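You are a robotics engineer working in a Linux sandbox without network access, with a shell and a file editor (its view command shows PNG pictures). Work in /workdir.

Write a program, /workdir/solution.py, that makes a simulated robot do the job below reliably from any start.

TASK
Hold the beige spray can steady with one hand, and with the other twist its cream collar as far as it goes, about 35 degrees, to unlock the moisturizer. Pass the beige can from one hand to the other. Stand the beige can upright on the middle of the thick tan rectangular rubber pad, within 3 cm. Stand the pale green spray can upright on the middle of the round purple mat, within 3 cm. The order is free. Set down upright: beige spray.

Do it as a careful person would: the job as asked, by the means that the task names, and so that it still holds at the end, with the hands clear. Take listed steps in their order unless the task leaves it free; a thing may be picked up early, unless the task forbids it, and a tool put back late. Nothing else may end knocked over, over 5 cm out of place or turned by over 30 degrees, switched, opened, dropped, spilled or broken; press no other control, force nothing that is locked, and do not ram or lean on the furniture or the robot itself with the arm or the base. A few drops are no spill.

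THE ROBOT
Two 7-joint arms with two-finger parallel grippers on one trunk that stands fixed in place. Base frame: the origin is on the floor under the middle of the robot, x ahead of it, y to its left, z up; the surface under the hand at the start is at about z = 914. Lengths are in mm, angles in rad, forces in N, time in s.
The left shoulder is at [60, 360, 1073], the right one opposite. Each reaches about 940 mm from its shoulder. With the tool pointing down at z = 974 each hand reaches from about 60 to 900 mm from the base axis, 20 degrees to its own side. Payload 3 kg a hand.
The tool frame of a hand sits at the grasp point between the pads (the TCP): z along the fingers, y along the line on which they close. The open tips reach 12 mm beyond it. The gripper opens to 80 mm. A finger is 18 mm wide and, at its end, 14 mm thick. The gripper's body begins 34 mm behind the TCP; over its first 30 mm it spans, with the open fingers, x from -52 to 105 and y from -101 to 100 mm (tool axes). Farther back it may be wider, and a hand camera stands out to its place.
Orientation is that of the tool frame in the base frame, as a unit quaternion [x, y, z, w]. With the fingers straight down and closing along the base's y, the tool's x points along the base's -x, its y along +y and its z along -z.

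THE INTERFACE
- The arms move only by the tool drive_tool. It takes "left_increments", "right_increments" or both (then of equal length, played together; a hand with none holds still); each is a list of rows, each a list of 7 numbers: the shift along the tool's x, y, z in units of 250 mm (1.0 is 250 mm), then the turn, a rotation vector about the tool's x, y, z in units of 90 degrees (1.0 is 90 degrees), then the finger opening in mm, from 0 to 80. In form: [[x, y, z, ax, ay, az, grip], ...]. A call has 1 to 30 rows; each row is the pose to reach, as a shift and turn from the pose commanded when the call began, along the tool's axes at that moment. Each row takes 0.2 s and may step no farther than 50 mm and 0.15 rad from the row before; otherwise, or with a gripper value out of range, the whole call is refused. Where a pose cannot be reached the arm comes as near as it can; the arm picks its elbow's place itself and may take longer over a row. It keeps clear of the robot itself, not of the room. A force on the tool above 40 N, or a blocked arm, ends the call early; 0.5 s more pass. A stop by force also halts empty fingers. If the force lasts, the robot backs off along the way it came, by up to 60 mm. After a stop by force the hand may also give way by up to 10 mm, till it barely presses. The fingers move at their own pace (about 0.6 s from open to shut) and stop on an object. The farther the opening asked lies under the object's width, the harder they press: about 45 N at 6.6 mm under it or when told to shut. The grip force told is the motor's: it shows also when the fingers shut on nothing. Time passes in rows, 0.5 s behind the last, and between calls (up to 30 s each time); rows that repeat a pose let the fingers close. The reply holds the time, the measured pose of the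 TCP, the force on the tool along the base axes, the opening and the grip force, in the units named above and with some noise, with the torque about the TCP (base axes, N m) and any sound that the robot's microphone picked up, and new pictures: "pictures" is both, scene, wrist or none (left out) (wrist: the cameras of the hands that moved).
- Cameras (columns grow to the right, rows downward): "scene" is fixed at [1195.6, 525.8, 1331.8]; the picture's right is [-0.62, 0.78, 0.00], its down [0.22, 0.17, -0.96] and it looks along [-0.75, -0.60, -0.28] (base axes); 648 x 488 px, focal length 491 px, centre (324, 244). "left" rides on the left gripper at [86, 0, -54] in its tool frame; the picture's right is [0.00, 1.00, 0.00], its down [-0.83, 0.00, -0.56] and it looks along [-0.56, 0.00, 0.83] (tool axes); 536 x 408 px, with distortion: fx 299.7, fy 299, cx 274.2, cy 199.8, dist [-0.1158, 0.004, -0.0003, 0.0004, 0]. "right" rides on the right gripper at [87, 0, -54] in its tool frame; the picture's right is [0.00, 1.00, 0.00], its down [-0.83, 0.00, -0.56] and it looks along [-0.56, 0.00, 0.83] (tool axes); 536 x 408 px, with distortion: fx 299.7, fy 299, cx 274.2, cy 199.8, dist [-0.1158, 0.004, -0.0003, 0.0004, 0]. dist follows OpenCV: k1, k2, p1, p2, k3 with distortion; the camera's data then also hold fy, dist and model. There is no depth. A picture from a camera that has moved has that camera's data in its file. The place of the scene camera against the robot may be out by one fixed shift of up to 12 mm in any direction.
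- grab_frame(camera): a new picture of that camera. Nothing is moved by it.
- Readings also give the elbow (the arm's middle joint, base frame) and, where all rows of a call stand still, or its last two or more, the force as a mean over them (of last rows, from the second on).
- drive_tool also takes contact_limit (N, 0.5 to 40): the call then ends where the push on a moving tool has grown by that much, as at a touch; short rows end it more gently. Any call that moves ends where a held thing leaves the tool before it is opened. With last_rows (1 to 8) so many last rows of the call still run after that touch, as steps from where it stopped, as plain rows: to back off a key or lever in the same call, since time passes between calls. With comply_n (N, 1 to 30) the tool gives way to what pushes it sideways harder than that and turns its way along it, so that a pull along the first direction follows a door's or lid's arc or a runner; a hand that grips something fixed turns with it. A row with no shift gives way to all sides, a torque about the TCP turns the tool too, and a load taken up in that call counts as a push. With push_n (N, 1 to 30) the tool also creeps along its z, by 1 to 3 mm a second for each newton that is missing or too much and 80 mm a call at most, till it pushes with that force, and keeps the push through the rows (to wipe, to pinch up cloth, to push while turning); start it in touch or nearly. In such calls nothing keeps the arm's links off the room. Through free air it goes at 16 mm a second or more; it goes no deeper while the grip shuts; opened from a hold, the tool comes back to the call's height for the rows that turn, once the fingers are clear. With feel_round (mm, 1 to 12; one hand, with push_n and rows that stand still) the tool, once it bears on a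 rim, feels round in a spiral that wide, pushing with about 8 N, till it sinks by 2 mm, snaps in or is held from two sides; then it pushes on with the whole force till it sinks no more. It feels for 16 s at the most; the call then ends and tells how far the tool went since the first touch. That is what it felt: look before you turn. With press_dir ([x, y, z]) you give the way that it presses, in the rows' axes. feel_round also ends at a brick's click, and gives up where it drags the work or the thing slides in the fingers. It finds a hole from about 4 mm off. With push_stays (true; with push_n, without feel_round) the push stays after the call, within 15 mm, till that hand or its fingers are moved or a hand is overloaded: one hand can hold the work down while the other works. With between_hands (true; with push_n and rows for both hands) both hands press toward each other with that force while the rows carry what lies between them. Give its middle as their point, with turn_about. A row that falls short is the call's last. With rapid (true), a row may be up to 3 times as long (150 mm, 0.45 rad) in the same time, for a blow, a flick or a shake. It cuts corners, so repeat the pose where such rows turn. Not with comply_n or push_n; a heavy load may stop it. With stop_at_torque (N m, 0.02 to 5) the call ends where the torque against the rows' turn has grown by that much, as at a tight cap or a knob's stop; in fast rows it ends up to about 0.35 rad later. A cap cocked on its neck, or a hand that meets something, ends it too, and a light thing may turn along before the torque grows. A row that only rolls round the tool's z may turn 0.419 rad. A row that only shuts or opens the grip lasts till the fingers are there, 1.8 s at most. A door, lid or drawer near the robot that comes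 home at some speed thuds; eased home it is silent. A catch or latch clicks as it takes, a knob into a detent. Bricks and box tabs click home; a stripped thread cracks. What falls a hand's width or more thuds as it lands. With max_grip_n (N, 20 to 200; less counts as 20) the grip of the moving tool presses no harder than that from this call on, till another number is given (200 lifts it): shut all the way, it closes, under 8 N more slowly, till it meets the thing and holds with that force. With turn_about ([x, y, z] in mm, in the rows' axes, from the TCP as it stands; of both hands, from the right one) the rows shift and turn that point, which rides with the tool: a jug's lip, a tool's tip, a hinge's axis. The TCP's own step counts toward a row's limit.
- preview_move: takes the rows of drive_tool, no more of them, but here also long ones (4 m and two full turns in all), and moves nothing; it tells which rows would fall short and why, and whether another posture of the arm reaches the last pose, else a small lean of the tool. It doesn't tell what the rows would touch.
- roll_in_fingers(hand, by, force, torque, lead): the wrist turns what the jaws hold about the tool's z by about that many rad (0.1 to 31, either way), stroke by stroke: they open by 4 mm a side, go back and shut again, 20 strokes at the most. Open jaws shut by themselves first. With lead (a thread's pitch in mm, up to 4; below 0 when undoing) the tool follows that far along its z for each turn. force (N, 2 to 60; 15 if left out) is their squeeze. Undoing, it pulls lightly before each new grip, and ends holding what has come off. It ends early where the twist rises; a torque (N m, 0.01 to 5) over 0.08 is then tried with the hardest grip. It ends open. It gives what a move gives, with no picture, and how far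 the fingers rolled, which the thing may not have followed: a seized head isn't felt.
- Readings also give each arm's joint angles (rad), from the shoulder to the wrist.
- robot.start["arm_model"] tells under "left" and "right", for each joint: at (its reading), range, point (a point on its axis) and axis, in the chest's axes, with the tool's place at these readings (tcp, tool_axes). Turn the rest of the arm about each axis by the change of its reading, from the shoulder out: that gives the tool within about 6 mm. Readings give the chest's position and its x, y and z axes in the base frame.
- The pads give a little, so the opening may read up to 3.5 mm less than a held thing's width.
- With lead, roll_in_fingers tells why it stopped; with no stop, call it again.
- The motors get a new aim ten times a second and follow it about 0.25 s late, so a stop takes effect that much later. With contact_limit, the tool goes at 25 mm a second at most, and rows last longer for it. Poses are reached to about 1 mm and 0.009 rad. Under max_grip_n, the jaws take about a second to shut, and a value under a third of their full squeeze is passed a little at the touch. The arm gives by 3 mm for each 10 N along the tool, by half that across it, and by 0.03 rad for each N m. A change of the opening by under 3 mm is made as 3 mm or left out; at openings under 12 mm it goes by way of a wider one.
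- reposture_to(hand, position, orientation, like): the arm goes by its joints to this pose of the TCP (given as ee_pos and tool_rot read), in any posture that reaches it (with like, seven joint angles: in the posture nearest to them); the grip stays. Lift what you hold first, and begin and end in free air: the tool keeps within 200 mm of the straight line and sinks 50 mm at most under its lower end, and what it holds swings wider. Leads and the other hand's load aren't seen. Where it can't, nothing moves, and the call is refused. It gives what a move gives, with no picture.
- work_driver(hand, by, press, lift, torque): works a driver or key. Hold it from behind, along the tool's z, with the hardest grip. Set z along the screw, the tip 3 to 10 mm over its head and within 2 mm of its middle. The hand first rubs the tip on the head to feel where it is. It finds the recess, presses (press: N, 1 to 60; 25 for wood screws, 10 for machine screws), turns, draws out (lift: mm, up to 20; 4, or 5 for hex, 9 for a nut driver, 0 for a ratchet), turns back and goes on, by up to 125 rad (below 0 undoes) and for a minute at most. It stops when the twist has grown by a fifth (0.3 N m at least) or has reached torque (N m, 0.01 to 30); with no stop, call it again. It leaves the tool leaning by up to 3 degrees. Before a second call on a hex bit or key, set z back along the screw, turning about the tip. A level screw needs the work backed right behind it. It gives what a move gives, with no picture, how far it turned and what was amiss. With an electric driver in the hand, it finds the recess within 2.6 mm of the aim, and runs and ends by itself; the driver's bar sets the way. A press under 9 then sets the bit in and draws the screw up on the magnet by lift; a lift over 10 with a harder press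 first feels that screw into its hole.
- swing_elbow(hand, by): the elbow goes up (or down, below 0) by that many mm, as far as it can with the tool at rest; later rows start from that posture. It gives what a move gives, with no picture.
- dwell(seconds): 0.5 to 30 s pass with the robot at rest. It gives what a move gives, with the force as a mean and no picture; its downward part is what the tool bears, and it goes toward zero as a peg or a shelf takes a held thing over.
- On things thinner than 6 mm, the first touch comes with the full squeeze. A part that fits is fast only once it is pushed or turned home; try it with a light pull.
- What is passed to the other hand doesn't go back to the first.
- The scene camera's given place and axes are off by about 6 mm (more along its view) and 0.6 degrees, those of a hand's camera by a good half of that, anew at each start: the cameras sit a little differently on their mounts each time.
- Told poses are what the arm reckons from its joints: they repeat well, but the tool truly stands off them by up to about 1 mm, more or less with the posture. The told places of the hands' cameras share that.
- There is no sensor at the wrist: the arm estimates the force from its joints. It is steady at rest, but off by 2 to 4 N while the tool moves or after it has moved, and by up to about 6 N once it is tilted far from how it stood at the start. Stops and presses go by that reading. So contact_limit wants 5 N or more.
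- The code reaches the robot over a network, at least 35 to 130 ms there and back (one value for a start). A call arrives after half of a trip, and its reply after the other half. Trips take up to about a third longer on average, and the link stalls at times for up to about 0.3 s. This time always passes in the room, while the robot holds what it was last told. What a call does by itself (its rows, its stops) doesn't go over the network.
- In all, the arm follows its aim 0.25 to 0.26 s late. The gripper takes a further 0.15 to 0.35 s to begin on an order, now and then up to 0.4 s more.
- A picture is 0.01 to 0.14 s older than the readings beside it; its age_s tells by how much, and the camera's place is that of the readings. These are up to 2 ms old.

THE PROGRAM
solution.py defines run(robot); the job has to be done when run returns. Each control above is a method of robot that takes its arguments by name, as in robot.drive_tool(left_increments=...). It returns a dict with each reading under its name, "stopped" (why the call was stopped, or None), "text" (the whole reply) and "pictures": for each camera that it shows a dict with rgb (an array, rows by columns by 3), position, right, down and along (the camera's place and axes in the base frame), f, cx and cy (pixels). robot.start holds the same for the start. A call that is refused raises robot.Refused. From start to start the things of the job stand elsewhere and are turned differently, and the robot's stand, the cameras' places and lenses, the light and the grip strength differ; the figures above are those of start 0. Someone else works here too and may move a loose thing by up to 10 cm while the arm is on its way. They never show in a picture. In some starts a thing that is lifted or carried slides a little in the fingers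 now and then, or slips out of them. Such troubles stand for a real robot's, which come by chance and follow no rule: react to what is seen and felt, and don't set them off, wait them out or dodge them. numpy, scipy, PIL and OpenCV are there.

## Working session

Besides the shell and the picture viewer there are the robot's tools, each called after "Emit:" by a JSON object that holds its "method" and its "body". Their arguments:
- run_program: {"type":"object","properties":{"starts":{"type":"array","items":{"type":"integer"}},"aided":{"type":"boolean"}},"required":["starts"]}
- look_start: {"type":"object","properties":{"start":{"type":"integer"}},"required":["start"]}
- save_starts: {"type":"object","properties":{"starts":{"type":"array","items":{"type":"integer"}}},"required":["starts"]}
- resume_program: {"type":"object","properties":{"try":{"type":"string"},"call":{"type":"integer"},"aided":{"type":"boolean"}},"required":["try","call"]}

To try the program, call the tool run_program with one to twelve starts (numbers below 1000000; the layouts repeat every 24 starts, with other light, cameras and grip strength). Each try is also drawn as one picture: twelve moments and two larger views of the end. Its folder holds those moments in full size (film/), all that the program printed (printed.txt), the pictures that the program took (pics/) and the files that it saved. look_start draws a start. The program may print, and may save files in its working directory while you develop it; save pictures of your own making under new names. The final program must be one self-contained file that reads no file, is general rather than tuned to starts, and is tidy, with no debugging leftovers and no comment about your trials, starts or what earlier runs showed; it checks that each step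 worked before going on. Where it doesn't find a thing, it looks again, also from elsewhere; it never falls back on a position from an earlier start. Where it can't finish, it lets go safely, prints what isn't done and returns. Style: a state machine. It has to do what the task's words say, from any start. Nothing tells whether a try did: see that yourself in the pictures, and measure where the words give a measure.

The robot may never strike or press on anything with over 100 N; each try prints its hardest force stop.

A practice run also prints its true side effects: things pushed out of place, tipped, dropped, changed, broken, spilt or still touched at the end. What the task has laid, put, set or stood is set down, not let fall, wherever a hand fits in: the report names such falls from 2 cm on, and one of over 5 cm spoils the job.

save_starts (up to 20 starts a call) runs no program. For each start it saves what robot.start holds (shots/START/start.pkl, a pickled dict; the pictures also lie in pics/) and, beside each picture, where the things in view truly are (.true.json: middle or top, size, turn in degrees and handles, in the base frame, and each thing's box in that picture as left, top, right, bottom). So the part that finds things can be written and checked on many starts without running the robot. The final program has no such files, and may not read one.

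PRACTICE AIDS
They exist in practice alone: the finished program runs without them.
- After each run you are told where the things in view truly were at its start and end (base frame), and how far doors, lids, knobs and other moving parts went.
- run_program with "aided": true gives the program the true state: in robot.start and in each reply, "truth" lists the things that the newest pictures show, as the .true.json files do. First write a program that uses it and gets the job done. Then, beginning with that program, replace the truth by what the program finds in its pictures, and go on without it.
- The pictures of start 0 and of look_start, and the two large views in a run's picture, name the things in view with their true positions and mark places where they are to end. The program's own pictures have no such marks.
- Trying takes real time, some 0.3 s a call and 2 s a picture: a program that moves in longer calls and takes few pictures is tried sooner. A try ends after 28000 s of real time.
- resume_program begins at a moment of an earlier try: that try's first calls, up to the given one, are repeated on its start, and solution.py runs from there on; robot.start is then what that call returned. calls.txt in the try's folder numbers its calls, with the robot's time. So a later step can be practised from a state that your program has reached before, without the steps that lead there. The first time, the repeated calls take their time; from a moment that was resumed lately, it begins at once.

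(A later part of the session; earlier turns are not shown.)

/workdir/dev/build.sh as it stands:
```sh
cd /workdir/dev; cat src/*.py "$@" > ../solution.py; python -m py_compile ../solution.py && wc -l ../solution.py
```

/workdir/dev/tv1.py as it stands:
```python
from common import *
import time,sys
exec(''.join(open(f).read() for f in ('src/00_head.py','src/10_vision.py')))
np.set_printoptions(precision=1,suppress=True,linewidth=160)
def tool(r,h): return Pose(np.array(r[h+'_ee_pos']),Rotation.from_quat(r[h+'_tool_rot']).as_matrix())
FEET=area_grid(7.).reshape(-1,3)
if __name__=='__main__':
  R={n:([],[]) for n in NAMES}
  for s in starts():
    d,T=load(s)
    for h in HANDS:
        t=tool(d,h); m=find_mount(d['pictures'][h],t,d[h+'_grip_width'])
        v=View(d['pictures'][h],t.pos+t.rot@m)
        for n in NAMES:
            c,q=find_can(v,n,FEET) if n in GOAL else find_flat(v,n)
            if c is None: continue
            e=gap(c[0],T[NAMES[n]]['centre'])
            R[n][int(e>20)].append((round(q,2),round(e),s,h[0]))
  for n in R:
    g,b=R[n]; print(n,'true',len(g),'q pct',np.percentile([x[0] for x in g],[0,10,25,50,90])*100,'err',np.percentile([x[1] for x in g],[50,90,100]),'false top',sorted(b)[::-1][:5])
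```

```bash
cd /workdir/dev; cat src/20_kin.py src/30_motion.py src/35_scene.py
```

```text
# ---------------------------------------------------------------- arm model

def side_grip(heading, pitch=0.0):
    """Tool orientation with level jaws and the camera on top, pitched down by `pitch`."""
    z = level(heading) * np.cos(pitch) - UP * np.sin(pitch)
    y = level(heading - np.pi / 2)
    return np.column_stack([np.cross(y, z), y, z])


def top_grip(heading, lean=0.0):
    """Tool orientation with the fingers down and the camera looking along `heading`."""
    return side_grip(heading + np.pi, np.pi / 2 - lean)


def shifted(pose, ahead=0.0, up=0.0):
    """The pose moved along the fingers and upward."""
    return Pose(pose.pos + pose.rot[:, 2] * ahead + UP * up, pose.rot)


class Arm:
    """Kinematics of one arm, for whole batches of postures, with balls for its body."""

    def __init__(self, start, hand):
        model = start["arm_model"][hand]
        axes, chest = np.array(start["chest axes"]).T, np.array(start["chest position"])
        self.home = np.array(model["at"])
        self.low, self.high = np.array(model["range"]).T
        self.points = np.array(model["point"]) @ axes.T + chest
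        self.axes = unit(np.array(model["axis"]) @ axes.T)
        self.tool = Pose(axes @ model["tcp"] + chest,
                         Rotation.from_matrix(axes @ np.array(model["tool_axes"]).T).as_matrix())
        self.skew = np.array([np.cross(np.eye(3), axis) for axis in self.axes])
        self.shoulder = self.points[0]
        self.links, self.centres, self.radii = map(np.array, zip(*self._body()))
        self.is_finger = self.radii < 20

    def _body(self):
        """Rows of (joint that carries it, centre, radius)."""
        shoulder, _, upper, elbow, wrist, _, flange = self.points
        elbow_axis, wrist_axis, along = self.axes[3], self.axes[5], self.tool.rot[:, 2]
        fore = self.axes[4] * np.sign(self.axes[4] @ (wrist - elbow))
        knuckle = flange - along * (along @ (flange - wrist))
        body = [(1, 0.55 * shoulder + 0.45 * upper, 66), (2, 0.3 * shoulder + 0.7 * upper, 62),
                (2, elbow + 50 * elbow_axis, 62), (3, elbow - 50 * elbow_axis, 62),
                (3, wrist - 290 * fore, 62), (4, wrist - 220 * fore, 58),
                (4, wrist - 150 * fore + 65 * wrist_axis, 45), (4, wrist - 75 * fore + 85 * wrist_axis, 42),
                (4, wrist + 75 * wrist_axis, 56), (5, wrist, 56),
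                (5, knuckle - 30 * along, 52), (5, knuckle + 15 * along, 48)]
        hand = [((0, 0, -135), 50), ((0, 50, -125), 36), ((0, -50, -125), 36),
                ((80, 0, -60), 28), ((50, 0, -90), 30)]
        hand += [((0, y, z), 33) for y in (-75, -38, 0, 38, 75) for z in (-64, -95)]
        hand += [((0, y, z), 13) for y in (-50, 50) for z in (-20, 0)]
        return body + [(6, self.tool.pos + self.tool.rot @ at, radius) for at, radius in hand]

    def _frames(self, q):
        angle = (q - self.home)[..., None, None]
        joint = np.eye(3) + np.sin(angle) * self.skew + (1 - np.cos(angle)) * (self.skew @ self.skew)
        rots, shifts = np.empty((len(q), 7, 3, 3)), np.empty((len(q), 7, 3))
        rot, shift = np.eye(3), np.zeros(3)
        for i in range(7):
            turned = rot @ joint[:, i]
            rot, shift = turned, shift + (rot - turned) @ self.points[i]
            rots[:, i], shifts[:, i] = rot, shift
        return rots, shifts

    def balls(self, q):
        rots, shifts = self._frames(q)
        return np.einsum("nijk,ik->nij", rots[:, self.links], self.centres) + shifts[:, self.links]

    def solve(self, q, pos, rot, rounds):
        """Least-motion steps toward tool poses; gives the postures and how far they miss, in mm."""
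        lever = 300.0
        for step in range(rounds + 1):
            rots, shifts = self._frames(q)
            tcp = rots[:, 6] @ self.tool.pos + shifts[:, 6]
            twist = Rotation.from_matrix(rot @ (rots[:, 6] @ self.tool.rot).transpose(0, 2, 1)).as_rotvec()
            error = np.concatenate([(pos - tcp) / lever, twist], axis=1)
            if step == rounds:
                return q, np.linalg.norm(error, axis=1) * lever
            axes = np.einsum("nijk,ik->nij", rots, self.axes)
            points = np.einsum("nijk,ik->nij", rots, self.points) + shifts
            jac = np.concatenate([np.cross(axes, tcp[:, None] - points) / lever, axes], axis=2)
            normal = jac.transpose(0, 2, 1) @ jac + 5e-4 * np.eye(6)
            change = (jac @ np.linalg.solve(normal, error[..., None]))[..., 0]
            change *= np.minimum(1.0, 0.35 / (np.abs(change).max(axis=1, keepdims=True) + 1e-9))
            q = np.clip(q + change, self.low, self.high)

    def margin(self, q):
        return np.minimum(q - self.low, self.high - q).min(axis=-1)


# ---------------------------------------------------------------- moving

OPEN, SHUT = 80.0, 0.0
FREE_STEP, CARRY_STEP, FINE_STEP = 40.0, 16.0, 8.0
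MAST = Can(np.array([0.0, 0.0, 700.0]), UP)


class Trouble(Exception):
    """A step did not work out; the job looks again and goes on from what it sees."""


class NoWay(Trouble):
    """None of the moves considered is clear and in reach; nothing has moved."""


def distance_to_rod(points, rod, length):
    along = np.clip((points - rod.foot) @ rod.axis, 0.0, length)
    return np.linalg.norm(points - rod.foot - along[..., None] * rod.axis, axis=-1)


class Body:
    """The two arms: readings, straight tool moves, and a rating of moves before they are made."""

    def __init__(self, robot):
        self.robot = robot
        self.reading = robot.start
        self.arms = {hand: Arm(robot.start, hand) for hand in HANDS}
        self.opening = {hand: OPEN for hand in HANDS}

    def pose(self, hand):
        return Pose(np.array(self.reading[hand + "_ee_pos"]),
                    Rotation.from_quat(self.reading[hand + "_tool_rot"]).as_matrix())

    def joints(self, hand):
        return np.array([self.reading[hand + "_joint angles"]])

    def width(self, hand):
        return self.reading[hand + "_grip_width"]

    def play(self, hand, poses, **options):
        """Drives through these poses, one a row; gives the reason if the call was stopped."""
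        for first in range(0, len(poses), 30):
            now = self.pose(hand)
            rows = [[*(now.rot.T @ (pose.pos - now.pos) / 250.0).tolist(),
                     *(Rotation.from_matrix(now.rot.T @ pose.rot).as_rotvec() / (np.pi / 2)).tolist(),
                     self.opening[hand]] for pose in poses[first:first + 30]]
            self.reading = self.robot.drive_tool(**{hand + "_increments": rows}, **options)
            if self.reading["stopped"]:
                return self.reading["stopped"]
        return None

    def rows(self, hand, route, step, turn_step=0.11):
        """Cuts straight legs through the route's poses into rows."""
        rows, here = [], self.pose(hand)
        for goal in route:
            shift = goal.pos - here.pos
            twist = Rotation.from_matrix(goal.rot @ here.rot.T).as_rotvec()
            count = int(np.ceil(max(np.linalg.norm(shift) / step, np.linalg.norm(twist) / turn_step, 0.1)))
            rows += [Pose(here.pos + shift * k / count, turn(twist * k / count) @ here.rot)
                     for k in range(1, count + 1)]
            here = goal
        return rows

    def move(self, hand, route, step=FREE_STEP):
        rows = self.rows(hand, route, step)
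        stopped = self.play(hand, rows + rows[-1:])
        if stopped:
            raise Trouble(f"the {hand} arm was stopped: {stopped}")
        if np.linalg.norm(self.pose(hand).pos - route[-1].pos) > 8.0:
            raise Trouble(f"the {hand} arm fell short")

    def set_jaws(self, hand, opening, **options):
        self.opening[hand] = opening
        self.reading = self.robot.drive_tool(**{hand + "_increments": [[0.0] * 6 + [opening]]}, **options)

    def ease(self, hand, q, cans):
        """How much room postures leave: 1 is ample, 0 is none."""
        arm, other = self.arms[hand], self.arms[OTHER[hand]]
        balls = arm.balls(q)
        ease = np.minimum(arm.margin(q) / 0.45, ((balls[..., 2] - arm.radii).min(axis=1) - COUNTER) / 55.0)
        for can in cans:
            room = distance_to_rod(balls, can, CAN_HEIGHT - 15.0) - CAN_RADIUS - arm.radii
            ease = np.minimum(ease, room.min(axis=1) / 50.0)
        ease = np.minimum(ease, (distance_to_rod(balls, MAST, 900.0) - 45.0 - arm.radii).min(axis=1) / 50.0)
        own = distance_to_rod(balls[:, 8:], Can(arm.shoulder - 330.0 * UP, UP), 330.0) - 110.0 - arm.radii[8:]
        ease = np.minimum(ease, own.min(axis=1) / 50.0)
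        theirs = other.balls(self.joints(OTHER[hand]))[0]
        square = (balls ** 2).sum(-1)[..., None] + (theirs ** 2).sum(-1) - 2 * balls @ theirs.T
        room = np.sqrt(np.maximum(square, 0.0)) - arm.radii[:, None] - other.radii
        room += 25.0 * (arm.is_finger[:, None] | other.is_finger)
        return np.minimum(np.minimum(ease, room.min(axis=(1, 2)) / 35.0), 1.0)

    def rate(self, hand, routes, cans):
        """Follows routes of equal length in the model; `cans` lists the obstacles of each leg.

        Gives the least ease along each route and its joint travel.
        """
        arm, count = self.arms[hand], len(routes)
        q = np.repeat(self.joints(hand), count, axis=0)
        ease, travel = np.ones(count), np.zeros(count)
        here, at_start = self.pose(hand), self.ease(hand, q[:1], cans[0])[0]
        for leg, obstacles in enumerate(cans):
            goal = Pose(*map(np.array, zip(*(route[leg] for route in routes))))
            shift = goal.pos - here.pos
            twist = Rotation.from_matrix(goal.rot @ np.swapaxes(here.rot, -1, -2)).as_rotvec()
            steps = int(max(np.linalg.norm(shift, axis=1).max() / 30, np.linalg.norm(twist, axis=1).max() / 0.1)) + 1
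            for k in range(1, steps + 1):
                after, miss = arm.solve(q, here.pos + shift * k / steps, turn(twist * k / steps) @ here.rot, 2)
                stride = np.abs(after - q).max(axis=1)
                travel += np.linalg.norm(after - q, axis=1)
                q = after
                room = self.ease(hand, q, obstacles)
                # A tight start doesn't count against a route that leads out of it.
                pardon = (room > min(at_start - 0.05, 0.05)) * (1.0 - at_start) * np.exp(-2.0 * travel)
                ease = np.minimum.reduce([ease, room + pardon, 1.1 - miss / 3.0, 1.8 - stride / 0.3])
            here = goal
        return np.minimum(ease, room), travel

    def choose(self, hand, routes, cans, costs=0.0):
        """The index of the best of these routes."""
        ease, travel = self.rate(hand, routes, cans)
        best = int(np.argmax(np.where(ease > 0.05, ease - 0.03 * travel - costs, -np.inf)))
        if ease[best] <= 0.05:
            raise NoWay(f"the {hand} arm has no clear way")
        return best

    def ways_to(self, hand, goal):
        """Routes of three legs to a pose: straight there, or up, across and down."""
        here = self.pose(hand)
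        middle = Rotation.from_matrix(goal.rot @ here.rot.T).as_rotvec() / 2
        halfway = Pose((here.pos + goal.pos) / 2, turn(middle) @ here.rot)
        ways = [[here, halfway, goal]]
        for height in (COUNTER + 320.0, COUNTER + 420.0):
            ways.append([shifted(here, up=max(0.0, height - here.pos[2])),
                         shifted(goal, up=max(0.0, height - goal.pos[2])), goal])
        return ways


# ---------------------------------------------------------------- what is known

THINGS = ("pad", "mat", "beige", "green")
# The rating that a sighting needs; less will do where the thing was seen before.
SURE = {"pad": 0.35, "mat": 0.2, "beige": 0.4, "green": 0.42}


class Scene:
    """What the hand cameras have shown of the cans, the pad and the mat."""

    def __init__(self, robot, body):
        self.robot, self.body = robot, body
        self.mounts = {hand: find_mount(robot.start["pictures"][hand], body.pose(hand), body.width(hand))
                       for hand in HANDS}
        self.cans, self.flats = {}, {}
        # For each thing whose place is known: a figure that is the lower, the sharper the sighting was.
        self.vagueness = {}

    def look(self, hand):
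        tool = self.body.pose(hand)
        picture = self.robot.grab_frame(camera=hand)["pictures"][hand]
        return View(picture, tool.pos + tool.rot @ self.mounts[hand])

    def knows(self, name):
        return name in self.vagueness

    def place(self, name):
        return self.cans[name].foot if name in GOAL else self.flats[name].middle

    def note(self, name, thing, vagueness=0.0):
        (self.cans if name in GOAL else self.flats)[name] = thing
        self.vagueness[name] = vagueness

    def doubt(self, name):
        """The thing has to be found afresh; its last place still counts as an obstacle."""
        self.vagueness.pop(name, None)

    def search(self, name, view):
        """The best match for a thing and its rating; a can is sought first where it was last seen."""
        if name not in GOAL:
            return find_flat(view, name)
        if self.knows(name):
            can, rating = find_can(view, name, self.ground(around(self.place(name), 8.0, 4.0)))
            if rating > SURE[name]:
                return can, rating
        return find_can(view, name, self.ground(area_grid(7.0).reshape(-1, 3)))

    def sight(self, names, view, close=False):
        """Looks for these things in a view and gives those that it doesn't show.

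        A sighting replaces the last one if it is sharper, or finds the thing elsewhere, or is a `close` one.
        """
        missing = []
        for name in names:
            thing, rating = self.search(name, view)
            distance = rating and np.linalg.norm(thing[0] - view.position)
            stayed = rating and self.knows(name) and gap(thing[0], self.place(name)) < 8.0 + 0.02 * distance
            if rating < SURE[name] * (0.65 if stayed else 1.0):
                missing.append(name)
            elif close or not stayed or distance / rating ** 2 < self.vagueness[name]:
                self.note(name, thing, 0.0 if close else distance / rating ** 2)
        return missing

    def scan(self, names, hand):
        """Looks for these things from a high hand and gives those that it doesn't see."""
        view = self.look(hand)
        view.hide_fingers(self.body.pose(hand), self.body.width(hand))
        return self.sight(names, view)

    def ground(self, points):
        """The points brought down on the pad, the mat or the counter."""
        heights = np.full(points.shape[:-1], COUNTER)
        for name, flat in self.flats.items():
            heights = np.where(outside(name, flat, points) < 0, flat.middle[2], heights)
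        return points + UP * (heights - points[..., 2])[..., None]

    def level_spot(self, place, goal, shunned):
        """The nearest spot where a can stands clear of the shunned places and of the edges of pad and mat."""
        spots = around(place, 88.0, 4.0)
        cost = gap(spots.T, place) + 0.3 * gap(spots.T, goal)
        for name, flat in self.flats.items():
            cost[np.abs(outside(name, flat, spots)) < CAN_RADIUS + 6.0] += 1000.0
        for other in shunned:
            cost[gap(spots.T, other) < CAN_SPACING] += 1000.0
        return self.ground(spots[cost.argmin()])
```

```bash
cd /workdir/dev; sh build.sh devwrap.py; (OMP_NUM_THREADS=1 timeout 500 python mock.py ms "range(0,6)" > /tmp/m1.txt 2>&1 &) ; OMP_NUM_THREADS=1 timeout 500 python tv14.py 007 009 010 006 2>&1 | tail -60; sleep 20; tail -20 /tmp/m1.txt
```

```text
1279 ../solution.py
99 max swing pct [0.  0.6 1.1 2.  2.3]
6_start12 l 16:99/0.0 18:127/1.8
6_start9 l 14:100/0.0 32:105/0.4
6_start9 r 49:113/0.0 61:119/0.1 71:122/0.7
7_start118 l 14:100/0.6 26:104/2.3
7_start122 l 16:100/0.5 40:102/0.6 44:108/2.0
7_start122 r 60:112/0.3 62:127/0.7
7_start123 l 14:100/0.2 16:129/0.2
9_start309 r 66:113/0.0 70:157/1.1 143:157/1.0
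9_start311 r 75:113/0.0 77:128/0.9
0_start318 r 75:114/0.0 81:156/2.1
0 ok cpu5 t174 steps93 pics89 m0.23 ease 0.52@TAKE_OVER move green [690. 266.] move mat [745.  58.] slip34@AIM slip7@CARRY move pad [339.  10.] slip43@CARRY slip0@SET_DOWN move beige [ 309. -169.] slip7@CARRY 
1 ok cpu5 t168 steps86 pics83 m0.46 ease 0.82@CARRY move green [457.  86.] move mat [693. 196.] slip34@CARRY move beige [ 530. -368.] move pad [479. -51.] 
2 ok cpu6 t196 steps107 pics102 m0.36 ease 0.79@CARRY move green [562. 182.] move mat [682. 259.] slip43@CARRY slip34@CARRY slip34@CARRY slip-1@RELEASE move beige [ 327. -148.] move pad [476.  47.] slip34@CARRY 
3 ok cpu6 t169 steps84 pics83 m0.60 ease 0.82@CARRY move green [667. 191.] move mat [865. 381.] move beige [ 474. -155.] move pad [401.  56.] 
4 ok cpu5 t175 steps86 pics84 m0.58 ease 0.83@CARRY move green [575. 112.] move mat [770. 319.] slip7@CARRY move beige [ 347. -229.] move pad [ 549. -107.] slip31@CARRY 
5 ok cpu4 t145 steps72 pics70 m0.60 ease 0.82@TAKE_OVER move green [721. 115.] move mat [892. 289.] move pad [478.  23.] slip31@CARRY 
```

```bash
cd /workdir; ls; wc -l solution.py; tail -60 solution.py; cat /tmp/m1.txt | cut -c1-120; ls /tmp/bash_jobs.$UID | tail -3; ps aux | grep python | head
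```

```text
__pycache__
dev
pics
runs
shots
solution.py
start0
view
1279 solution.py


def run(robot):
    Job(robot).run()


import pickle as _pickle, io as _io, contextlib as _ctx
_run=run
_TRUTH={}
_N={'beige':'moisturizer spray','green':'aloe moisturizer spray','pad':'silicone swatch pad','mat':'silicone trivet'}
_LOG=[]
class _Tap:
    def __init__(s,r): s._r=r; s.start=r.start; s.Refused=r.Refused; s._take(r.start)
    def _take(s,r):
        for t in r.get('truth') or []: _TRUTH[t['name']]=t
    def __getattr__(s,n):
        f=getattr(s._r,n)
        def g(**k):
            r=f(**k); _LOG.append((n,k,r)); s._take(r)
            if r.get('heard') or r.get('stopped'): print('   [call %d]'%len(_LOG),r.get('t'),r.get('heard'),str(r.get('stopped'))[:70])
            return r
        return g
def _wrap(f,n):
    def g(s):
        HOOK(s,n)
        k=len(_LOG)+1; r=f(s); b=s.body
        line='%s>%s c%d t%.0f %s/%s w%.1f,%.1f'%(n,r.name,k,b.reading['t'],s.name,s.hand,b.width('left'),b.width('right'))
        if s.grip is not None:
            line+=' h%.1f tilt%.1f z%.0f'%(s.grip_height(),np.degrees(tilt_of(s.can)),s.can.foot[2]-COUNTER)
            if n=='CARRY' and s.grip_height()-getattr(s,'_h',0)>4>-getattr(s,'_h',-9) : print('Note slid to %.0f'%s.grip_height(),s.name,s.hand,'c%d'%k)
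            s._h=s.grip_height()
        else: s._h=-9
        if n in('SURVEY','APPROACH','CLOSE_IN','AIM','RELEASE'):
            for m in THINGS:
                if not s.scene.knows(m): line+=' %s ?'%m
                elif _N[m] in _TRUTH: line+=' %s %.0f'%(m,gap(s.scene.place(m),_TRUTH[_N[m]]['centre']))
                else: line+=' %s %s'%(m,s.scene.place(m)[:2].round())
        if n=='TWIST': line+=' twisted %.1f %s'%(np.degrees(s.twisted),s.unlocked)
        print(line); return r
    return g
def HOOK(s,n): pass
for _s in State:
    if _s.name!='END': setattr(Job,_s.name.lower(),_wrap(getattr(Job,_s.name.lower()),_s.name))
_sight=Scene.sight
def _ff(f):
    def g(v,name,*a):
        r=f(v,name,*a); print('     see c%d'%len(_LOG),name,'%.2f'%r[1],None if r[0] is None else r[0][0].round()); return r
    return g
find_can=_ff(find_can); find_flat=_ff(find_flat)
def run(robot):
    np.set_printoptions(precision=2,suppress=True,linewidth=170)
    t=_Tap(robot); b=_io.StringIO()
    try:
        with _ctx.redirect_stdout(b): _run(t)
    finally:
        for n,k,r in _LOG:
            for p in (r.get('pictures') or {}).values(): p['rgb']=cv2.imencode('.png',p['rgb'])[1]
        _pickle.dump((robot.start,_LOG),open('log.pkl','wb')); open('trace.txt','w').write(b.getvalue())
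        for l in b.getvalue().split('\n'):
            if l.startswith(('Trouble','Not done','Done','Note')): print(l[:170])
0 ok cpu5 t174 steps93 pics89 m0.23 ease 0.52@TAKE_OVER move green [690. 266.] move mat [745.  58.] slip34@AIM slip7@CAR
1 ok cpu5 t168 steps86 pics83 m0.46 ease 0.82@CARRY move green [457.  86.] move mat [693. 196.] slip34@CARRY move beige 
2 ok cpu6 t196 steps107 pics102 m0.36 ease 0.79@CARRY move green [562. 182.] move mat [682. 259.] slip43@CARRY slip34@CA
3 ok cpu6 t169 steps84 pics83 m0.60 ease 0.82@CARRY move green [667. 191.] move mat [865. 381.] move beige [ 474. -155.]
4 ok cpu5 t175 steps86 pics84 m0.58 ease 0.83@CARRY move green [575. 112.] move mat [770. 319.] slip7@CARRY move beige [
5 ok cpu4 t145 steps72 pics70 m0.60 ease 0.82@TAKE_OVER move green [721. 115.] move mat [892. 289.] move pad [478.  23.]
5bd0994dcb62
agent     5649  0.0  0.0   4320  2688 ?        S    06:58   0:00 grep python
```

Emit:
{"method": "run_program", "body": {"starts": [516,517,518,519,520,521,522,523,524,525,526,527], "aided": false}}

```text
start 516: the program ran to its end; ended at 165 s after 125 calls; force stops 0; side effects: none; picture: runs/012_start516/film.png
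truly, at the start (base frame, mm): moisturizer spray middle [332.0, 56.0, 1009.0], turned 3.0 degrees; spray collar middle [332.0, 56.0, 1111.0], turned to 0.0 degrees (shut 0.0, open 35.0); silicone swatch pad middle [593.0, 194.0, 920.0], turned -102.0 degrees; aloe moisturizer spray middle [786.0, 107.0, 1009.0], turned 62.0 degrees; silicone trivet middle [907.0, 392.0, 918.0], turned -102.0 degrees; spray button middle [332.0, 56.0, 1126.0], slid to -0.0 (shut 0.0, open 4.0)
truly, at the end (base frame, mm): moisturizer spray middle [592.0, 187.0, 1021.0], turned -44.0 degrees; spray collar middle [592.0, 187.0, 1123.0], turned to 35.0 degrees (shut 0.0, open 35.0); silicone swatch pad middle [593.0, 194.0, 920.0], turned -102.0 degrees; aloe moisturizer spray middle [904.0, 386.0, 1018.0], turned 97.0 degrees; silicone trivet middle [907.0, 392.0, 918.0], turned -102.0 degrees; spray button middle [592.0, 187.0, 1138.0], slid to -0.0 (shut 0.0, open 4.0)
truly, parts that move: spray collar turns from 0 (shut) to 35 (open) degrees: 0 at the start, 0 to 35 on the way, 35 at the end; spray button slides from 0 (shut) to 4 (open) mm: -0 at the start, -0 to -0 on the way, -0 at the end; aloe spray button slides from 0 (shut) to 4 (open) mm: -0 at the start, -0 to -0 on the way, -0 at the end; aloe spray collar turns from 0 (shut) to 35 (open) degrees: 0 at the start, 0 to 0 on the way, 0 at the end; peninsula drawer slides from 0 (shut) to 390 (open) mm: 0 at the start, 0 to 0 on the way, 0 at the end
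Done: beige can 4 mm from the middle of the pad, green can 10 mm from the middle of the mat

start 517: the program ran to its end; ended at 157 s after 114 calls; force stops 0; side effects: none; picture: runs/012_start517/film.png
truly, at the start (base frame, mm): moisturizer spray middle [422.0, -269.0, 1009.0], turned -96.0 degrees; spray collar middle [422.0, -269.0, 1111.0], turned to 0.0 degrees (shut 0.0, open 35.0); silicone swatch pad middle [389.0, -4.0, 920.0], turned -30.0 degrees; aloe moisturizer spray middle [880.0, 103.0, 1009.0], turned 93.0 degrees; silicone trivet middle [687.0, 182.0, 918.0], turned 128.0 degrees; spray button middle [422.0, -269.0, 1126.0], slid to -0.0 (shut 0.0, open 4.0)
truly, at the end (base frame, mm): moisturizer spray middle [389.0, -4.0, 1021.0], turned -101.0 degrees; spray collar middle [389.0, -4.0, 1123.0], turned to 35.0 degrees (shut 0.0, open 35.0); silicone swatch pad middle [389.0, -4.0, 920.0], turned -30.0 degrees; aloe moisturizer spray middle [685.0, 183.0, 1018.0], turned 65.0 degrees; silicone trivet middle [687.0, 182.0, 918.0], turned 128.0 degrees; spray button middle [389.0, -4.0, 1137.0], slid to -0.0 (shut 0.0, open 4.0); aloe spray button middle [685.0, 183.0, 1135.0], slid to -0.0 (shut 0.0, open 4.0); aloe spray collar middle [685.0, 183.0, 1120.0], turned to 0.0 degrees (shut 0.0, open 35.0)
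truly, parts that move: spray collar turns from 0 (shut) to 35 (open) degrees: 0 at the start, 0 to 35 on the way, 35 at the end; spray button slides from 0 (shut) to 4 (open) mm: -0 at the start, -0 to -0 on the way, -0 at the end; aloe spray button slides from 0 (shut) to 4 (open) mm: -0 at the start, -0 to -0 on the way, -0 at the end; aloe spray collar turns from 0 (shut) to 35 (open) degrees: 0 at the start, 0 to 0 on the way, 0 at the end; peninsula drawer slides from 0 (shut) to 390 (open) mm: 0 at the start, 0 to 0 on the way, 0 at the end
Done: beige can 3 mm from the middle of the pad, green can 2 mm from the middle of the mat

start 518: the program ran to its end; ended at 152 s after 106 calls; force stops 0; side effects: none; picture: runs/012_start518/film.png
truly, at the start (base frame, mm): moisturizer spray middle [381.0, -223.0, 1009.0], turned -63.0 degrees; spray collar middle [381.0, -223.0, 1111.0], turned to 0.0 degrees (shut 0.0, open 35.0); silicone swatch pad middle [441.0, 16.0, 920.0], turned 176.0 degrees; aloe moisturizer spray middle [566.0, 185.0, 1009.0], turned 51.0 degrees; silicone trivet middle [686.0, 253.0, 918.0], turned 81.0 degrees; spray button middle [381.0, -223.0, 1126.0], slid to -0.0 (shut 0.0, open 4.0); aloe spray button middle [566.0, 185.0, 1126.0], slid to -0.0 (shut 0.0, open 4.0); aloe spray collar middle [566.0, 185.0, 1111.0], turned to 0.0 degrees (shut 0.0, open 35.0)
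truly, at the end (base frame, mm): moisturizer spray middle [436.0, 15.0, 1021.0], turned -92.0 degrees; spray collar middle [436.0, 15.0, 1123.0], turned to 35.0 degrees (shut 0.0, open 35.0); silicone swatch pad middle [441.0, 16.0, 920.0], turned 176.0 degrees; aloe moisturizer spray middle [685.0, 251.0, 1018.0], turned 76.0 degrees; silicone trivet middle [686.0, 253.0, 918.0], turned 81.0 degrees; aloe spray button middle [685.0, 251.0, 1135.0], slid to -0.0 (shut 0.0, open 4.0); spray button middle [436.0, 15.0, 1138.0], slid to -0.0 (shut 0.0, open 4.0); aloe spray collar middle [685.0, 251.0, 1120.0], turned to 0.0 degrees (shut 0.0, open 35.0)
truly, parts that move: spray collar turns from 0 (shut) to 35 (open) degrees: 0 at the start, 0 to 35 on the way, 35 at the end; spray button slides from 0 (shut) to 4 (open) mm: -0 at the start, -0 to -0 on the way, -0 at the end; aloe spray button slides from 0 (shut) to 4 (open) mm: -0 at the start, -0 to -0 on the way, -0 at the end; aloe spray collar turns from 0 (shut) to 35 (open) degrees: 0 at the start, 0 to 0 on the way, 0 at the end; peninsula drawer slides from 0 (shut) to 390 (open) mm: 0 at the start, 0 to 0 on the way, 0 at the end
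Done: beige can 5 mm from the middle of the pad, green can 4 mm from the middle of the mat

start 519: the program ran to its end; ended at 160 s after 122 calls; force stops 0; side effects: none; picture: runs/012_start519/film.png
truly, at the start (base frame, mm): moisturizer spray middle [572.0, -270.0, 1009.0], turned -167.0 degrees; spray collar middle [572.0, -270.0, 1111.0], turned to 0.0 degrees (shut 0.0, open 35.0); silicone swatch pad middle [390.0, -108.0, 920.0], turned 122.0 degrees; aloe moisturizer spray middle [620.0, 187.0, 1009.0], turned 71.0 degrees; silicone trivet middle [902.0, 32.0, 918.0], turned 133.0 degrees; aloe spray button middle [620.0, 187.0, 1126.0], slid to -0.0 (shut 0.0, open 4.0); aloe spray collar middle [620.0, 187.0, 1111.0], turned to 0.0 degrees (shut 0.0, open 35.0); spray button middle [572.0, -270.0, 1126.0], slid to -0.0 (shut 0.0, open 4.0)
truly, at the end (base frame, mm): moisturizer spray middle [389.0, -107.0, 1021.0], turned -152.0 degrees; spray collar middle [389.0, -107.0, 1123.0], turned to 35.0 degrees (shut 0.0, open 35.0); silicone swatch pad middle [390.0, -108.0, 920.0], turned 122.0 degrees; aloe moisturizer spray middle [903.0, 34.0, 1018.0], turned 112.0 degrees; silicone trivet middle [902.0, 32.0, 918.0], turned 133.0 degrees; spray button middle [389.0, -107.0, 1138.0], slid to -0.0 (shut 0.0, open 4.0)
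truly, parts that move: spray collar turns from 0 (shut) to 35 (open) degrees: 0 at the start, 0 to 35 on the way, 35 at the end; aloe spray button slides from 0 (shut) to 4 (open) mm: -0 at the start, -0 to -0 on the way, -0 at the end; aloe spray collar turns from 0 (shut) to 35 (open) degrees: 0 at the start, 0 to 0 on the way, 0 at the end; spray button slides from 0 (shut) to 4 (open) mm: -0 at the start, -0 to -0 on the way, -0 at the end; dishwasher start button slides from 0 (shut) to 2 (open) mm: -0 at the start, -0 to -0 on the way, -0 at the end; peninsula drawer slides from 0 (shut) to 390 (open) mm: 0 at the start, 0 to 0 on the way, 0 at the end
Done: beige can 2 mm from the middle of the pad, green can 4 mm from the middle of the mat

start 520: the program ran to its end; ended at 156 s after 115 calls; force stops 0; side effects: none; picture: runs/012_start520/film.png
truly, at the start (base frame, mm): moisturizer spray middle [450.0, -297.0, 1009.0], turned -12.0 degrees; spray collar middle [450.0, -297.0, 1111.0], turned to 0.0 degrees (shut 0.0, open 35.0); silicone swatch pad middle [400.0, -10.0, 920.0], turned -24.0 degrees; aloe moisturizer spray middle [544.0, 127.0, 1009.0], turned -84.0 degrees; silicone trivet middle [653.0, 286.0, 918.0], turned 145.0 degrees; spray button middle [450.0, -297.0, 1126.0], slid to -0.0 (shut 0.0, open 4.0); aloe spray button middle [544.0, 127.0, 1126.0], slid to -0.0 (shut 0.0, open 4.0); aloe spray collar middle [544.0, 127.0, 1111.0], turned to 0.0 degrees (shut 0.0, open 35.0)
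truly, at the end (base frame, mm): moisturizer spray middle [400.0, -8.0, 1021.0], turned -12.0 degrees; spray collar middle [400.0, -8.0, 1123.0], turned to 35.0 degrees (shut 0.0, open 35.0); silicone swatch pad middle [400.0, -10.0, 920.0], turned -24.0 degrees; aloe moisturizer spray middle [651.0, 290.0, 1018.0], turned -65.0 degrees; silicone trivet middle [653.0, 286.0, 918.0], turned 145.0 degrees; spray button middle [400.0, -8.0, 1138.0], slid to -0.0 (shut 0.0, open 4.0); aloe spray button middle [651.0, 290.0, 1135.0], slid to -0.0 (shut 0.0, open 4.0); aloe spray collar middle [651.0, 290.0, 1120.0], turned to 0.0 degrees (shut 0.0, open 35.0)
truly, parts that move: spray collar turns from 0 (shut) to 35 (open) degrees: 0 at the start, 0 to 35 on the way, 35 at the end; spray button slides from 0 (shut) to 4 (open) mm: -0 at the start, -0 to -0 on the way, -0 at the end; aloe spray button slides from 0 (shut) to 4 (open) mm: -0 at the start, -0 to -0 on the way, -0 at the end; aloe spray collar turns from 0 (shut) to 35 (open) degrees: 0 at the start, 0 to 0 on the way, 0 at the end; peninsula drawer slides from 0 (shut) to 390 (open) mm: 0 at the start, 0 to 0 on the way, 0 at the end
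Done: beige can 3 mm from the middle of the pad, green can 4 mm from the middle of the mat

start 521: the program ran to its end; ended at 143 s after 104 calls; force stops 0; side effects: none; picture: runs/012_start521/film.png
truly, at the start (base frame, mm): moisturizer spray middle [485.0, -126.0, 1009.0], turned -67.0 degrees; spray collar middle [485.0, -126.0, 1111.0], turned to 0.0 degrees (shut 0.0, open 35.0); silicone swatch pad middle [381.0, -22.0, 920.0], turned -52.0 degrees; aloe moisturizer spray middle [785.0, 219.0, 1009.0], turned 126.0 degrees; silicone trivet middle [837.0, 377.0, 918.0], turned -9.0 degrees; spray button middle [485.0, -126.0, 1126.0], slid to -0.0 (shut 0.0, open 4.0); aloe spray button middle [785.0, 219.0, 1126.0], slid to -0.0 (shut 0.0, open 4.0); aloe spray collar middle [785.0, 219.0, 1111.0], turned to 0.0 degrees (shut 0.0, open 35.0)
truly, at the end (base frame, mm): moisturizer spray middle [378.0, -26.0, 1021.0], turned -71.0 degrees; spray collar middle [378.0, -26.0, 1123.0], turned to 35.0 degrees (shut 0.0, open 35.0); silicone swatch pad middle [381.0, -22.0, 920.0], turned -52.0 degrees; aloe moisturizer spray middle [841.0, 379.0, 1018.0], turned 138.0 degrees; silicone trivet middle [837.0, 377.0, 918.0], turned -9.0 degrees; spray button middle [378.0, -26.0, 1138.0], slid to -0.0 (shut 0.0, open 4.0)
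truly, parts that move: spray collar turns from 0 (shut) to 35 (open) degrees: 0 at the start, 0 to 35 on the way, 35 at the end; spray button slides from 0 (shut) to 4 (open) mm: -0 at the start, -0 to -0 on the way, -0 at the end; aloe spray button slides from 0 (shut) to 4 (open) mm: -0 at the start, -0 to -0 on the way, -0 at the end; aloe spray collar turns from 0 (shut) to 35 (open) degrees: 0 at the start, 0 to 0 on the way, 0 at the end; peninsula drawer slides from 0 (shut) to 390 (open) mm: 0 at the start, 0 to 0 on the way, 0 at the end
Note slid to 123 green left c18
Done: beige can 4 mm from the middle of the pad, green can 5 mm from the middle of the mat

start 522: the program ran to its end; ended at 158 s after 124 calls; force stops 0; side effects: none; picture: runs/012_start522/film.png
truly, at the start (base frame, mm): moisturizer spray middle [554.0, -185.0, 1009.0], turned -33.0 degrees; spray collar middle [554.0, -185.0, 1111.0], turned to 0.0 degrees (shut 0.0, open 35.0); silicone swatch pad middle [414.0, -76.0, 920.0], turned -32.0 degrees; aloe moisturizer spray middle [651.0, -65.0, 1009.0], turned 48.0 degrees; silicone trivet middle [791.0, 313.0, 918.0], turned 16.0 degrees; spray button middle [554.0, -185.0, 1126.0], slid to -0.0 (shut 0.0, open 4.0); aloe spray button middle [651.0, -65.0, 1126.0], slid to -0.0 (shut 0.0, open 4.0); aloe spray collar middle [651.0, -65.0, 1111.0], turned to 0.0 degrees (shut 0.0, open 35.0)
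truly, at the end (base frame, mm): moisturizer spray middle [415.0, -76.0, 1021.0], turned -28.0 degrees; spray collar middle [415.0, -76.0, 1123.0], turned to 35.0 degrees (shut 0.0, open 35.0); silicone swatch pad middle [414.0, -76.0, 920.0], turned -32.0 degrees; aloe moisturizer spray middle [788.0, 312.0, 1018.0], turned 80.0 degrees; silicone trivet middle [791.0, 313.0, 918.0], turned 16.0 degrees; spray button middle [415.0, -76.0, 1138.0], slid to -0.0 (shut 0.0, open 4.0); aloe spray button middle [788.0, 312.0, 1135.0], slid to -0.0 (shut 0.0, open 4.0); aloe spray collar middle [788.0, 312.0, 1120.0], turned to 0.0 degrees (shut 0.0, open 35.0)
truly, parts that move: spray collar turns from 0 (shut) to 35 (open) degrees: 0 at the start, 0 to 35 on the way, 35 at the end; spray button slides from 0 (shut) to 4 (open) mm: -0 at the start, -0 to -0 on the way, -0 at the end; aloe spray button slides from 0 (shut) to 4 (open) mm: -0 at the start, -0 to -0 on the way, -0 at the end; aloe spray collar turns from 0 (shut) to 35 (open) degrees: 0 at the start, 0 to 0 on the way, 0 at the end; peninsula drawer slides from 0 (shut) to 390 (open) mm: 0 at the start, 0 to 0 on the way, 0 at the end
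Done: beige can 1 mm from the middle of the pad, green can 1 mm from the middle of the mat

start 523: the program ran to its end; ended at 154 s after 115 calls; force stops 0; side effects: none; picture: runs/012_start523/film.png
truly, at the start (base frame, mm): moisturizer spray middle [414.0, -268.0, 1009.0], turned 91.0 degrees; spray collar middle [414.0, -268.0, 1111.0], turned to 0.0 degrees (shut 0.0, open 35.0); silicone swatch pad middle [337.0, -91.0, 920.0], turned 99.0 degrees; aloe moisturizer spray middle [598.0, 25.0, 1009.0], turned 28.0 degrees; silicone trivet middle [677.0, 275.0, 918.0], turned 79.0 degrees; spray button middle [414.0, -268.0, 1126.0], slid to -0.0 (shut 0.0, open 4.0); aloe spray button middle [598.0, 25.0, 1126.0], slid to -0.0 (shut 0.0, open 4.0); aloe spray collar middle [598.0, 25.0, 1111.0], turned to 0.0 degrees (shut 0.0, open 35.0)
truly, at the end (base frame, mm): moisturizer spray middle [343.0, -91.0, 1021.0], turned 72.0 degrees; spray collar middle [343.0, -91.0, 1123.0], turned to 35.0 degrees (shut 0.0, open 35.0); silicone swatch pad middle [337.0, -91.0, 920.0], turned 99.0 degrees; aloe moisturizer spray middle [675.0, 274.0, 1018.0], turned 52.0 degrees; silicone trivet middle [677.0, 275.0, 918.0], turned 79.0 degrees; aloe spray button middle [675.0, 274.0, 1135.0], slid to -0.0 (shut 0.0, open 4.0); spray button middle [343.0, -91.0, 1138.0], slid to -0.0 (shut 0.0, open 4.0); aloe spray collar middle [675.0, 274.0, 1120.0], turned to 0.0 degrees (shut 0.0, open 35.0)
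truly, parts that move: spray collar turns from 0 (shut) to 35 (open) degrees: 0 at the start, 0 to 35 on the way, 35 at the end; spray button slides from 0 (shut) to 4 (open) mm: -0 at the start, -0 to -0 on the way, -0 at the end; aloe spray button slides from 0 (shut) to 4 (open) mm: -0 at the start, -0 to -0 on the way, -0 at the end; aloe spray collar turns from 0 (shut) to 35 (open) degrees: 0 at the start, 0 to 0 on the way, 0 at the end; peninsula drawer slides from 0 (shut) to 390 (open) mm: 0 at the start, 0 to 0 on the way, 0 at the end
Note slid to 106 green left c30
Done: beige can 8 mm from the middle of the pad, green can 3 mm from the middle of the mat

start 524: the program ran to its end; ended at 166 s after 132 calls; force stops 0; side effects: none; picture: runs/012_start524/film.png
truly, at the start (base frame, mm): moisturizer spray middle [445.0, -291.0, 1009.0], turned -117.0 degrees; spray collar middle [445.0, -291.0, 1111.0], turned to 0.0 degrees (shut 0.0, open 35.0); silicone swatch pad middle [494.0, 51.0, 920.0], turned -146.0 degrees; aloe moisturizer spray middle [566.0, 185.0, 1009.0], turned 175.0 degrees; silicone trivet middle [871.0, 329.0, 918.0], turned -111.0 degrees; spray button middle [445.0, -291.0, 1126.0], slid to -0.0 (shut 0.0, open 4.0); aloe spray button middle [566.0, 185.0, 1126.0], slid to -0.0 (shut 0.0, open 4.0); aloe spray collar middle [566.0, 185.0, 1111.0], turned to 0.0 degrees (shut 0.0, open 35.0)
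truly, at the end (base frame, mm): moisturizer spray middle [495.0, 49.0, 1021.0], turned -117.0 degrees; spray collar middle [495.0, 49.0, 1123.0], turned to 35.0 degrees (shut 0.0, open 35.0); silicone swatch pad middle [494.0, 51.0, 920.0], turned -146.0 degrees; aloe moisturizer spray middle [876.0, 329.0, 1018.0], turned -137.0 degrees; silicone trivet middle [871.0, 329.0, 918.0], turned -111.0 degrees; spray button middle [495.0, 49.0, 1137.0], slid to -0.0 (shut 0.0, open 4.0)
truly, parts that move: spray collar turns from 0 (shut) to 35 (open) degrees: 0 at the start, 0 to 35 on the way, 35 at the end; spray button slides from 0 (shut) to 4 (open) mm: -0 at the start, -0 to -0 on the way, -0 at the end; aloe spray button slides from 0 (shut) to 4 (open) mm: -0 at the start, -0 to -0 on the way, -0 at the end; aloe spray collar turns from 0 (shut) to 35 (open) degrees: 0 at the start, 0 to 0 on the way, 0 at the end; dishwasher start button slides from 0 (shut) to 2 (open) mm: -0 at the start, -0 to -0 on the way, -0 at the end; peninsula drawer slides from 0 (shut) to 390 (open) mm: 0 at the start, 0 to 0 on the way, 0 at the end
Done: beige can 0 mm from the middle of the pad, green can 6 mm from the middle of the mat

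start 525: the program ran to its end; ended at 173 s after 133 calls; force stops 0; side effects: none; picture: runs/012_start525/film.png
truly, at the start (base frame, mm): moisturizer spray middle [494.0, -125.0, 1009.0], turned -53.0 degrees; spray collar middle [494.0, -125.0, 1111.0], turned to 0.0 degrees (shut 0.0, open 35.0); silicone swatch pad middle [503.0, 104.0, 920.0], turned 153.0 degrees; aloe moisturizer spray middle [702.0, 371.0, 1009.0], turned -72.0 degrees; silicone trivet middle [897.0, 381.0, 918.0], turned -173.0 degrees; spray button middle [494.0, -125.0, 1126.0], slid to -0.0 (shut 0.0, open 4.0); aloe spray button middle [702.0, 371.0, 1126.0], slid to -0.0 (shut 0.0, open 4.0); aloe spray collar middle [702.0, 371.0, 1111.0], turned to 0.0 degrees (shut 0.0, open 35.0)
truly, at the end (base frame, mm): moisturizer spray middle [502.0, 102.0, 1021.0], turned -71.0 degrees; spray collar middle [502.0, 102.0, 1123.0], turned to 35.0 degrees (shut 0.0, open 35.0); silicone swatch pad middle [503.0, 104.0, 920.0], turned 153.0 degrees; aloe moisturizer spray middle [903.0, 374.0, 1018.0], turned -56.0 degrees; silicone trivet middle [897.0, 381.0, 918.0], turned -173.0 degrees; spray button middle [502.0, 102.0, 1138.0], slid to -0.0 (shut 0.0, open 4.0)
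truly, parts that move: spray collar turns from 0 (shut) to 35 (open) degrees: 0 at the start, 0 to 35 on the way, 35 at the end; spray button slides from 0 (shut) to 4 (open) mm: -0 at the start, -0 to -0 on the way, -0 at the end; aloe spray button slides from 0 (shut) to 4 (open) mm: -0 at the start, -0 to -0 on the way, -0 at the end; aloe spray collar turns from 0 (shut) to 35 (open) degrees: 0 at the start, 0 to 0 on the way, 0 at the end; dishwasher start button slides from 0 (shut) to 2 (open) mm: -0 at the start, -0 to -0 on the way, -0 at the end; peninsula drawer slides from 0 (shut) to 390 (open) mm: 0 at the start, 0 to 0 on the way, 0 at the end
Note slid to 135 beige right c56
Done: beige can 0 mm from the middle of the pad, green can 9 mm from the middle of the mat

start 526: the program ran to its end; ended at 152 s after 106 calls; force stops 0; side effects: none; picture: runs/012_start526/film.png
truly, at the start (base frame, mm): moisturizer spray middle [368.0, -60.0, 1009.0], turned -8.0 degrees; spray collar middle [368.0, -60.0, 1111.0], turned to 0.0 degrees (shut 0.0, open 35.0); silicone swatch pad middle [578.0, 25.0, 920.0], turned -68.0 degrees; aloe moisturizer spray middle [724.0, 260.0, 1009.0], turned 149.0 degrees; silicone trivet middle [841.0, 192.0, 918.0], turned -19.0 degrees; spray button middle [368.0, -60.0, 1126.0], slid to -0.0 (shut 0.0, open 4.0)
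truly, at the end (base frame, mm): moisturizer spray middle [578.0, 24.0, 1021.0], turned -41.0 degrees; spray collar middle [578.0, 24.0, 1123.0], turned to 35.0 degrees (shut 0.0, open 35.0); silicone swatch pad middle [578.0, 25.0, 920.0], turned -68.0 degrees; aloe moisturizer spray middle [843.0, 192.0, 1018.0], turned 146.0 degrees; silicone trivet middle [842.0, 192.0, 918.0], turned -19.0 degrees; spray button middle [578.0, 24.0, 1137.0], slid to -0.0 (shut 0.0, open 4.0)
truly, parts that move: spray collar turns from 0 (shut) to 35 (open) degrees: 0 at the start, 0 to 35 on the way, 35 at the end; spray button slides from 0 (shut) to 4 (open) mm: -0 at the start, -0 to -0 on the way, -0 at the end; aloe spray collar turns from 0 (shut) to 35 (open) degrees: 0 at the start, 0 to 0 on the way, 0 at the end; aloe spray button slides from 0 (shut) to 4 (open) mm: -0 at the start, -0 to -0 on the way, -0 at the end; peninsula drawer slides from 0 (shut) to 390 (open) mm: 0 at the start, 0 to 0 on the way, 0 at the end
Done: beige can 1 mm from the middle of the pad, green can 1 mm from the middle of the mat

start 527: the program ran to its end; ended at 152 s after 110 calls; force stops 0; side effects: none; picture: runs/012_start527/film.png
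truly, at the start (base frame, mm): moisturizer spray middle [477.0, -226.0, 1009.0], turned -120.0 degrees; spray collar middle [477.0, -226.0, 1111.0], turned to 0.0 degrees (shut 0.0, open 35.0); silicone swatch pad middle [348.0, -62.0, 920.0], turned 72.0 degrees; aloe moisturizer spray middle [590.0, 257.0, 1009.0], turned -79.0 degrees; silicone trivet middle [778.0, 337.0, 918.0], turned -130.0 degrees; spray button middle [477.0, -226.0, 1126.0], slid to -0.0 (shut 0.0, open 4.0); aloe spray button middle [590.0, 257.0, 1126.0], slid to -0.0 (shut 0.0, open 4.0)
truly, at the end (base frame, mm): moisturizer spray middle [350.0, -70.0, 1021.0], turned -110.0 degrees; spray collar middle [350.0, -70.0, 1123.0], turned to 35.0 degrees (shut 0.0, open 35.0); silicone swatch pad middle [348.0, -62.0, 920.0], turned 72.0 degrees; aloe moisturizer spray middle [779.0, 330.0, 1018.0], turned -54.0 degrees; silicone trivet middle [778.0, 337.0, 918.0], turned -130.0 degrees; spray button middle [350.0, -70.0, 1138.0], slid to -0.0 (shut 0.0, open 4.0); aloe spray button middle [779.0, 330.0, 1135.0], slid to -0.0 (shut 0.0, open 4.0); aloe spray collar middle [779.0, 330.0, 1120.0], turned to 0.0 degrees (shut 0.0, open 35.0)
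truly, parts that move: spray collar turns from 0 (shut) to 35 (open) degrees: 0 at the start, 0 to 35 on the way, 35 at the end; spray button slides from 0 (shut) to 4 (open) mm: -0 at the start, -0 to -0 on the way, -0 at the end; aloe spray button slides from 0 (shut) to 4 (open) mm: -0 at the start, -0 to -0 on the way, -0 at the end; aloe spray collar turns from 0 (shut) to 35 (open) degrees: 0 at the start, 0 to 0 on the way, 0 at the end; dishwasher start button slides from 0 (shut) to 2 (open) mm: -0 at the start, -0 to -0 on the way, -0 at the end
Done: beige can 9 mm from the middle of the pad, green can 9 mm from the middle of the mat
```

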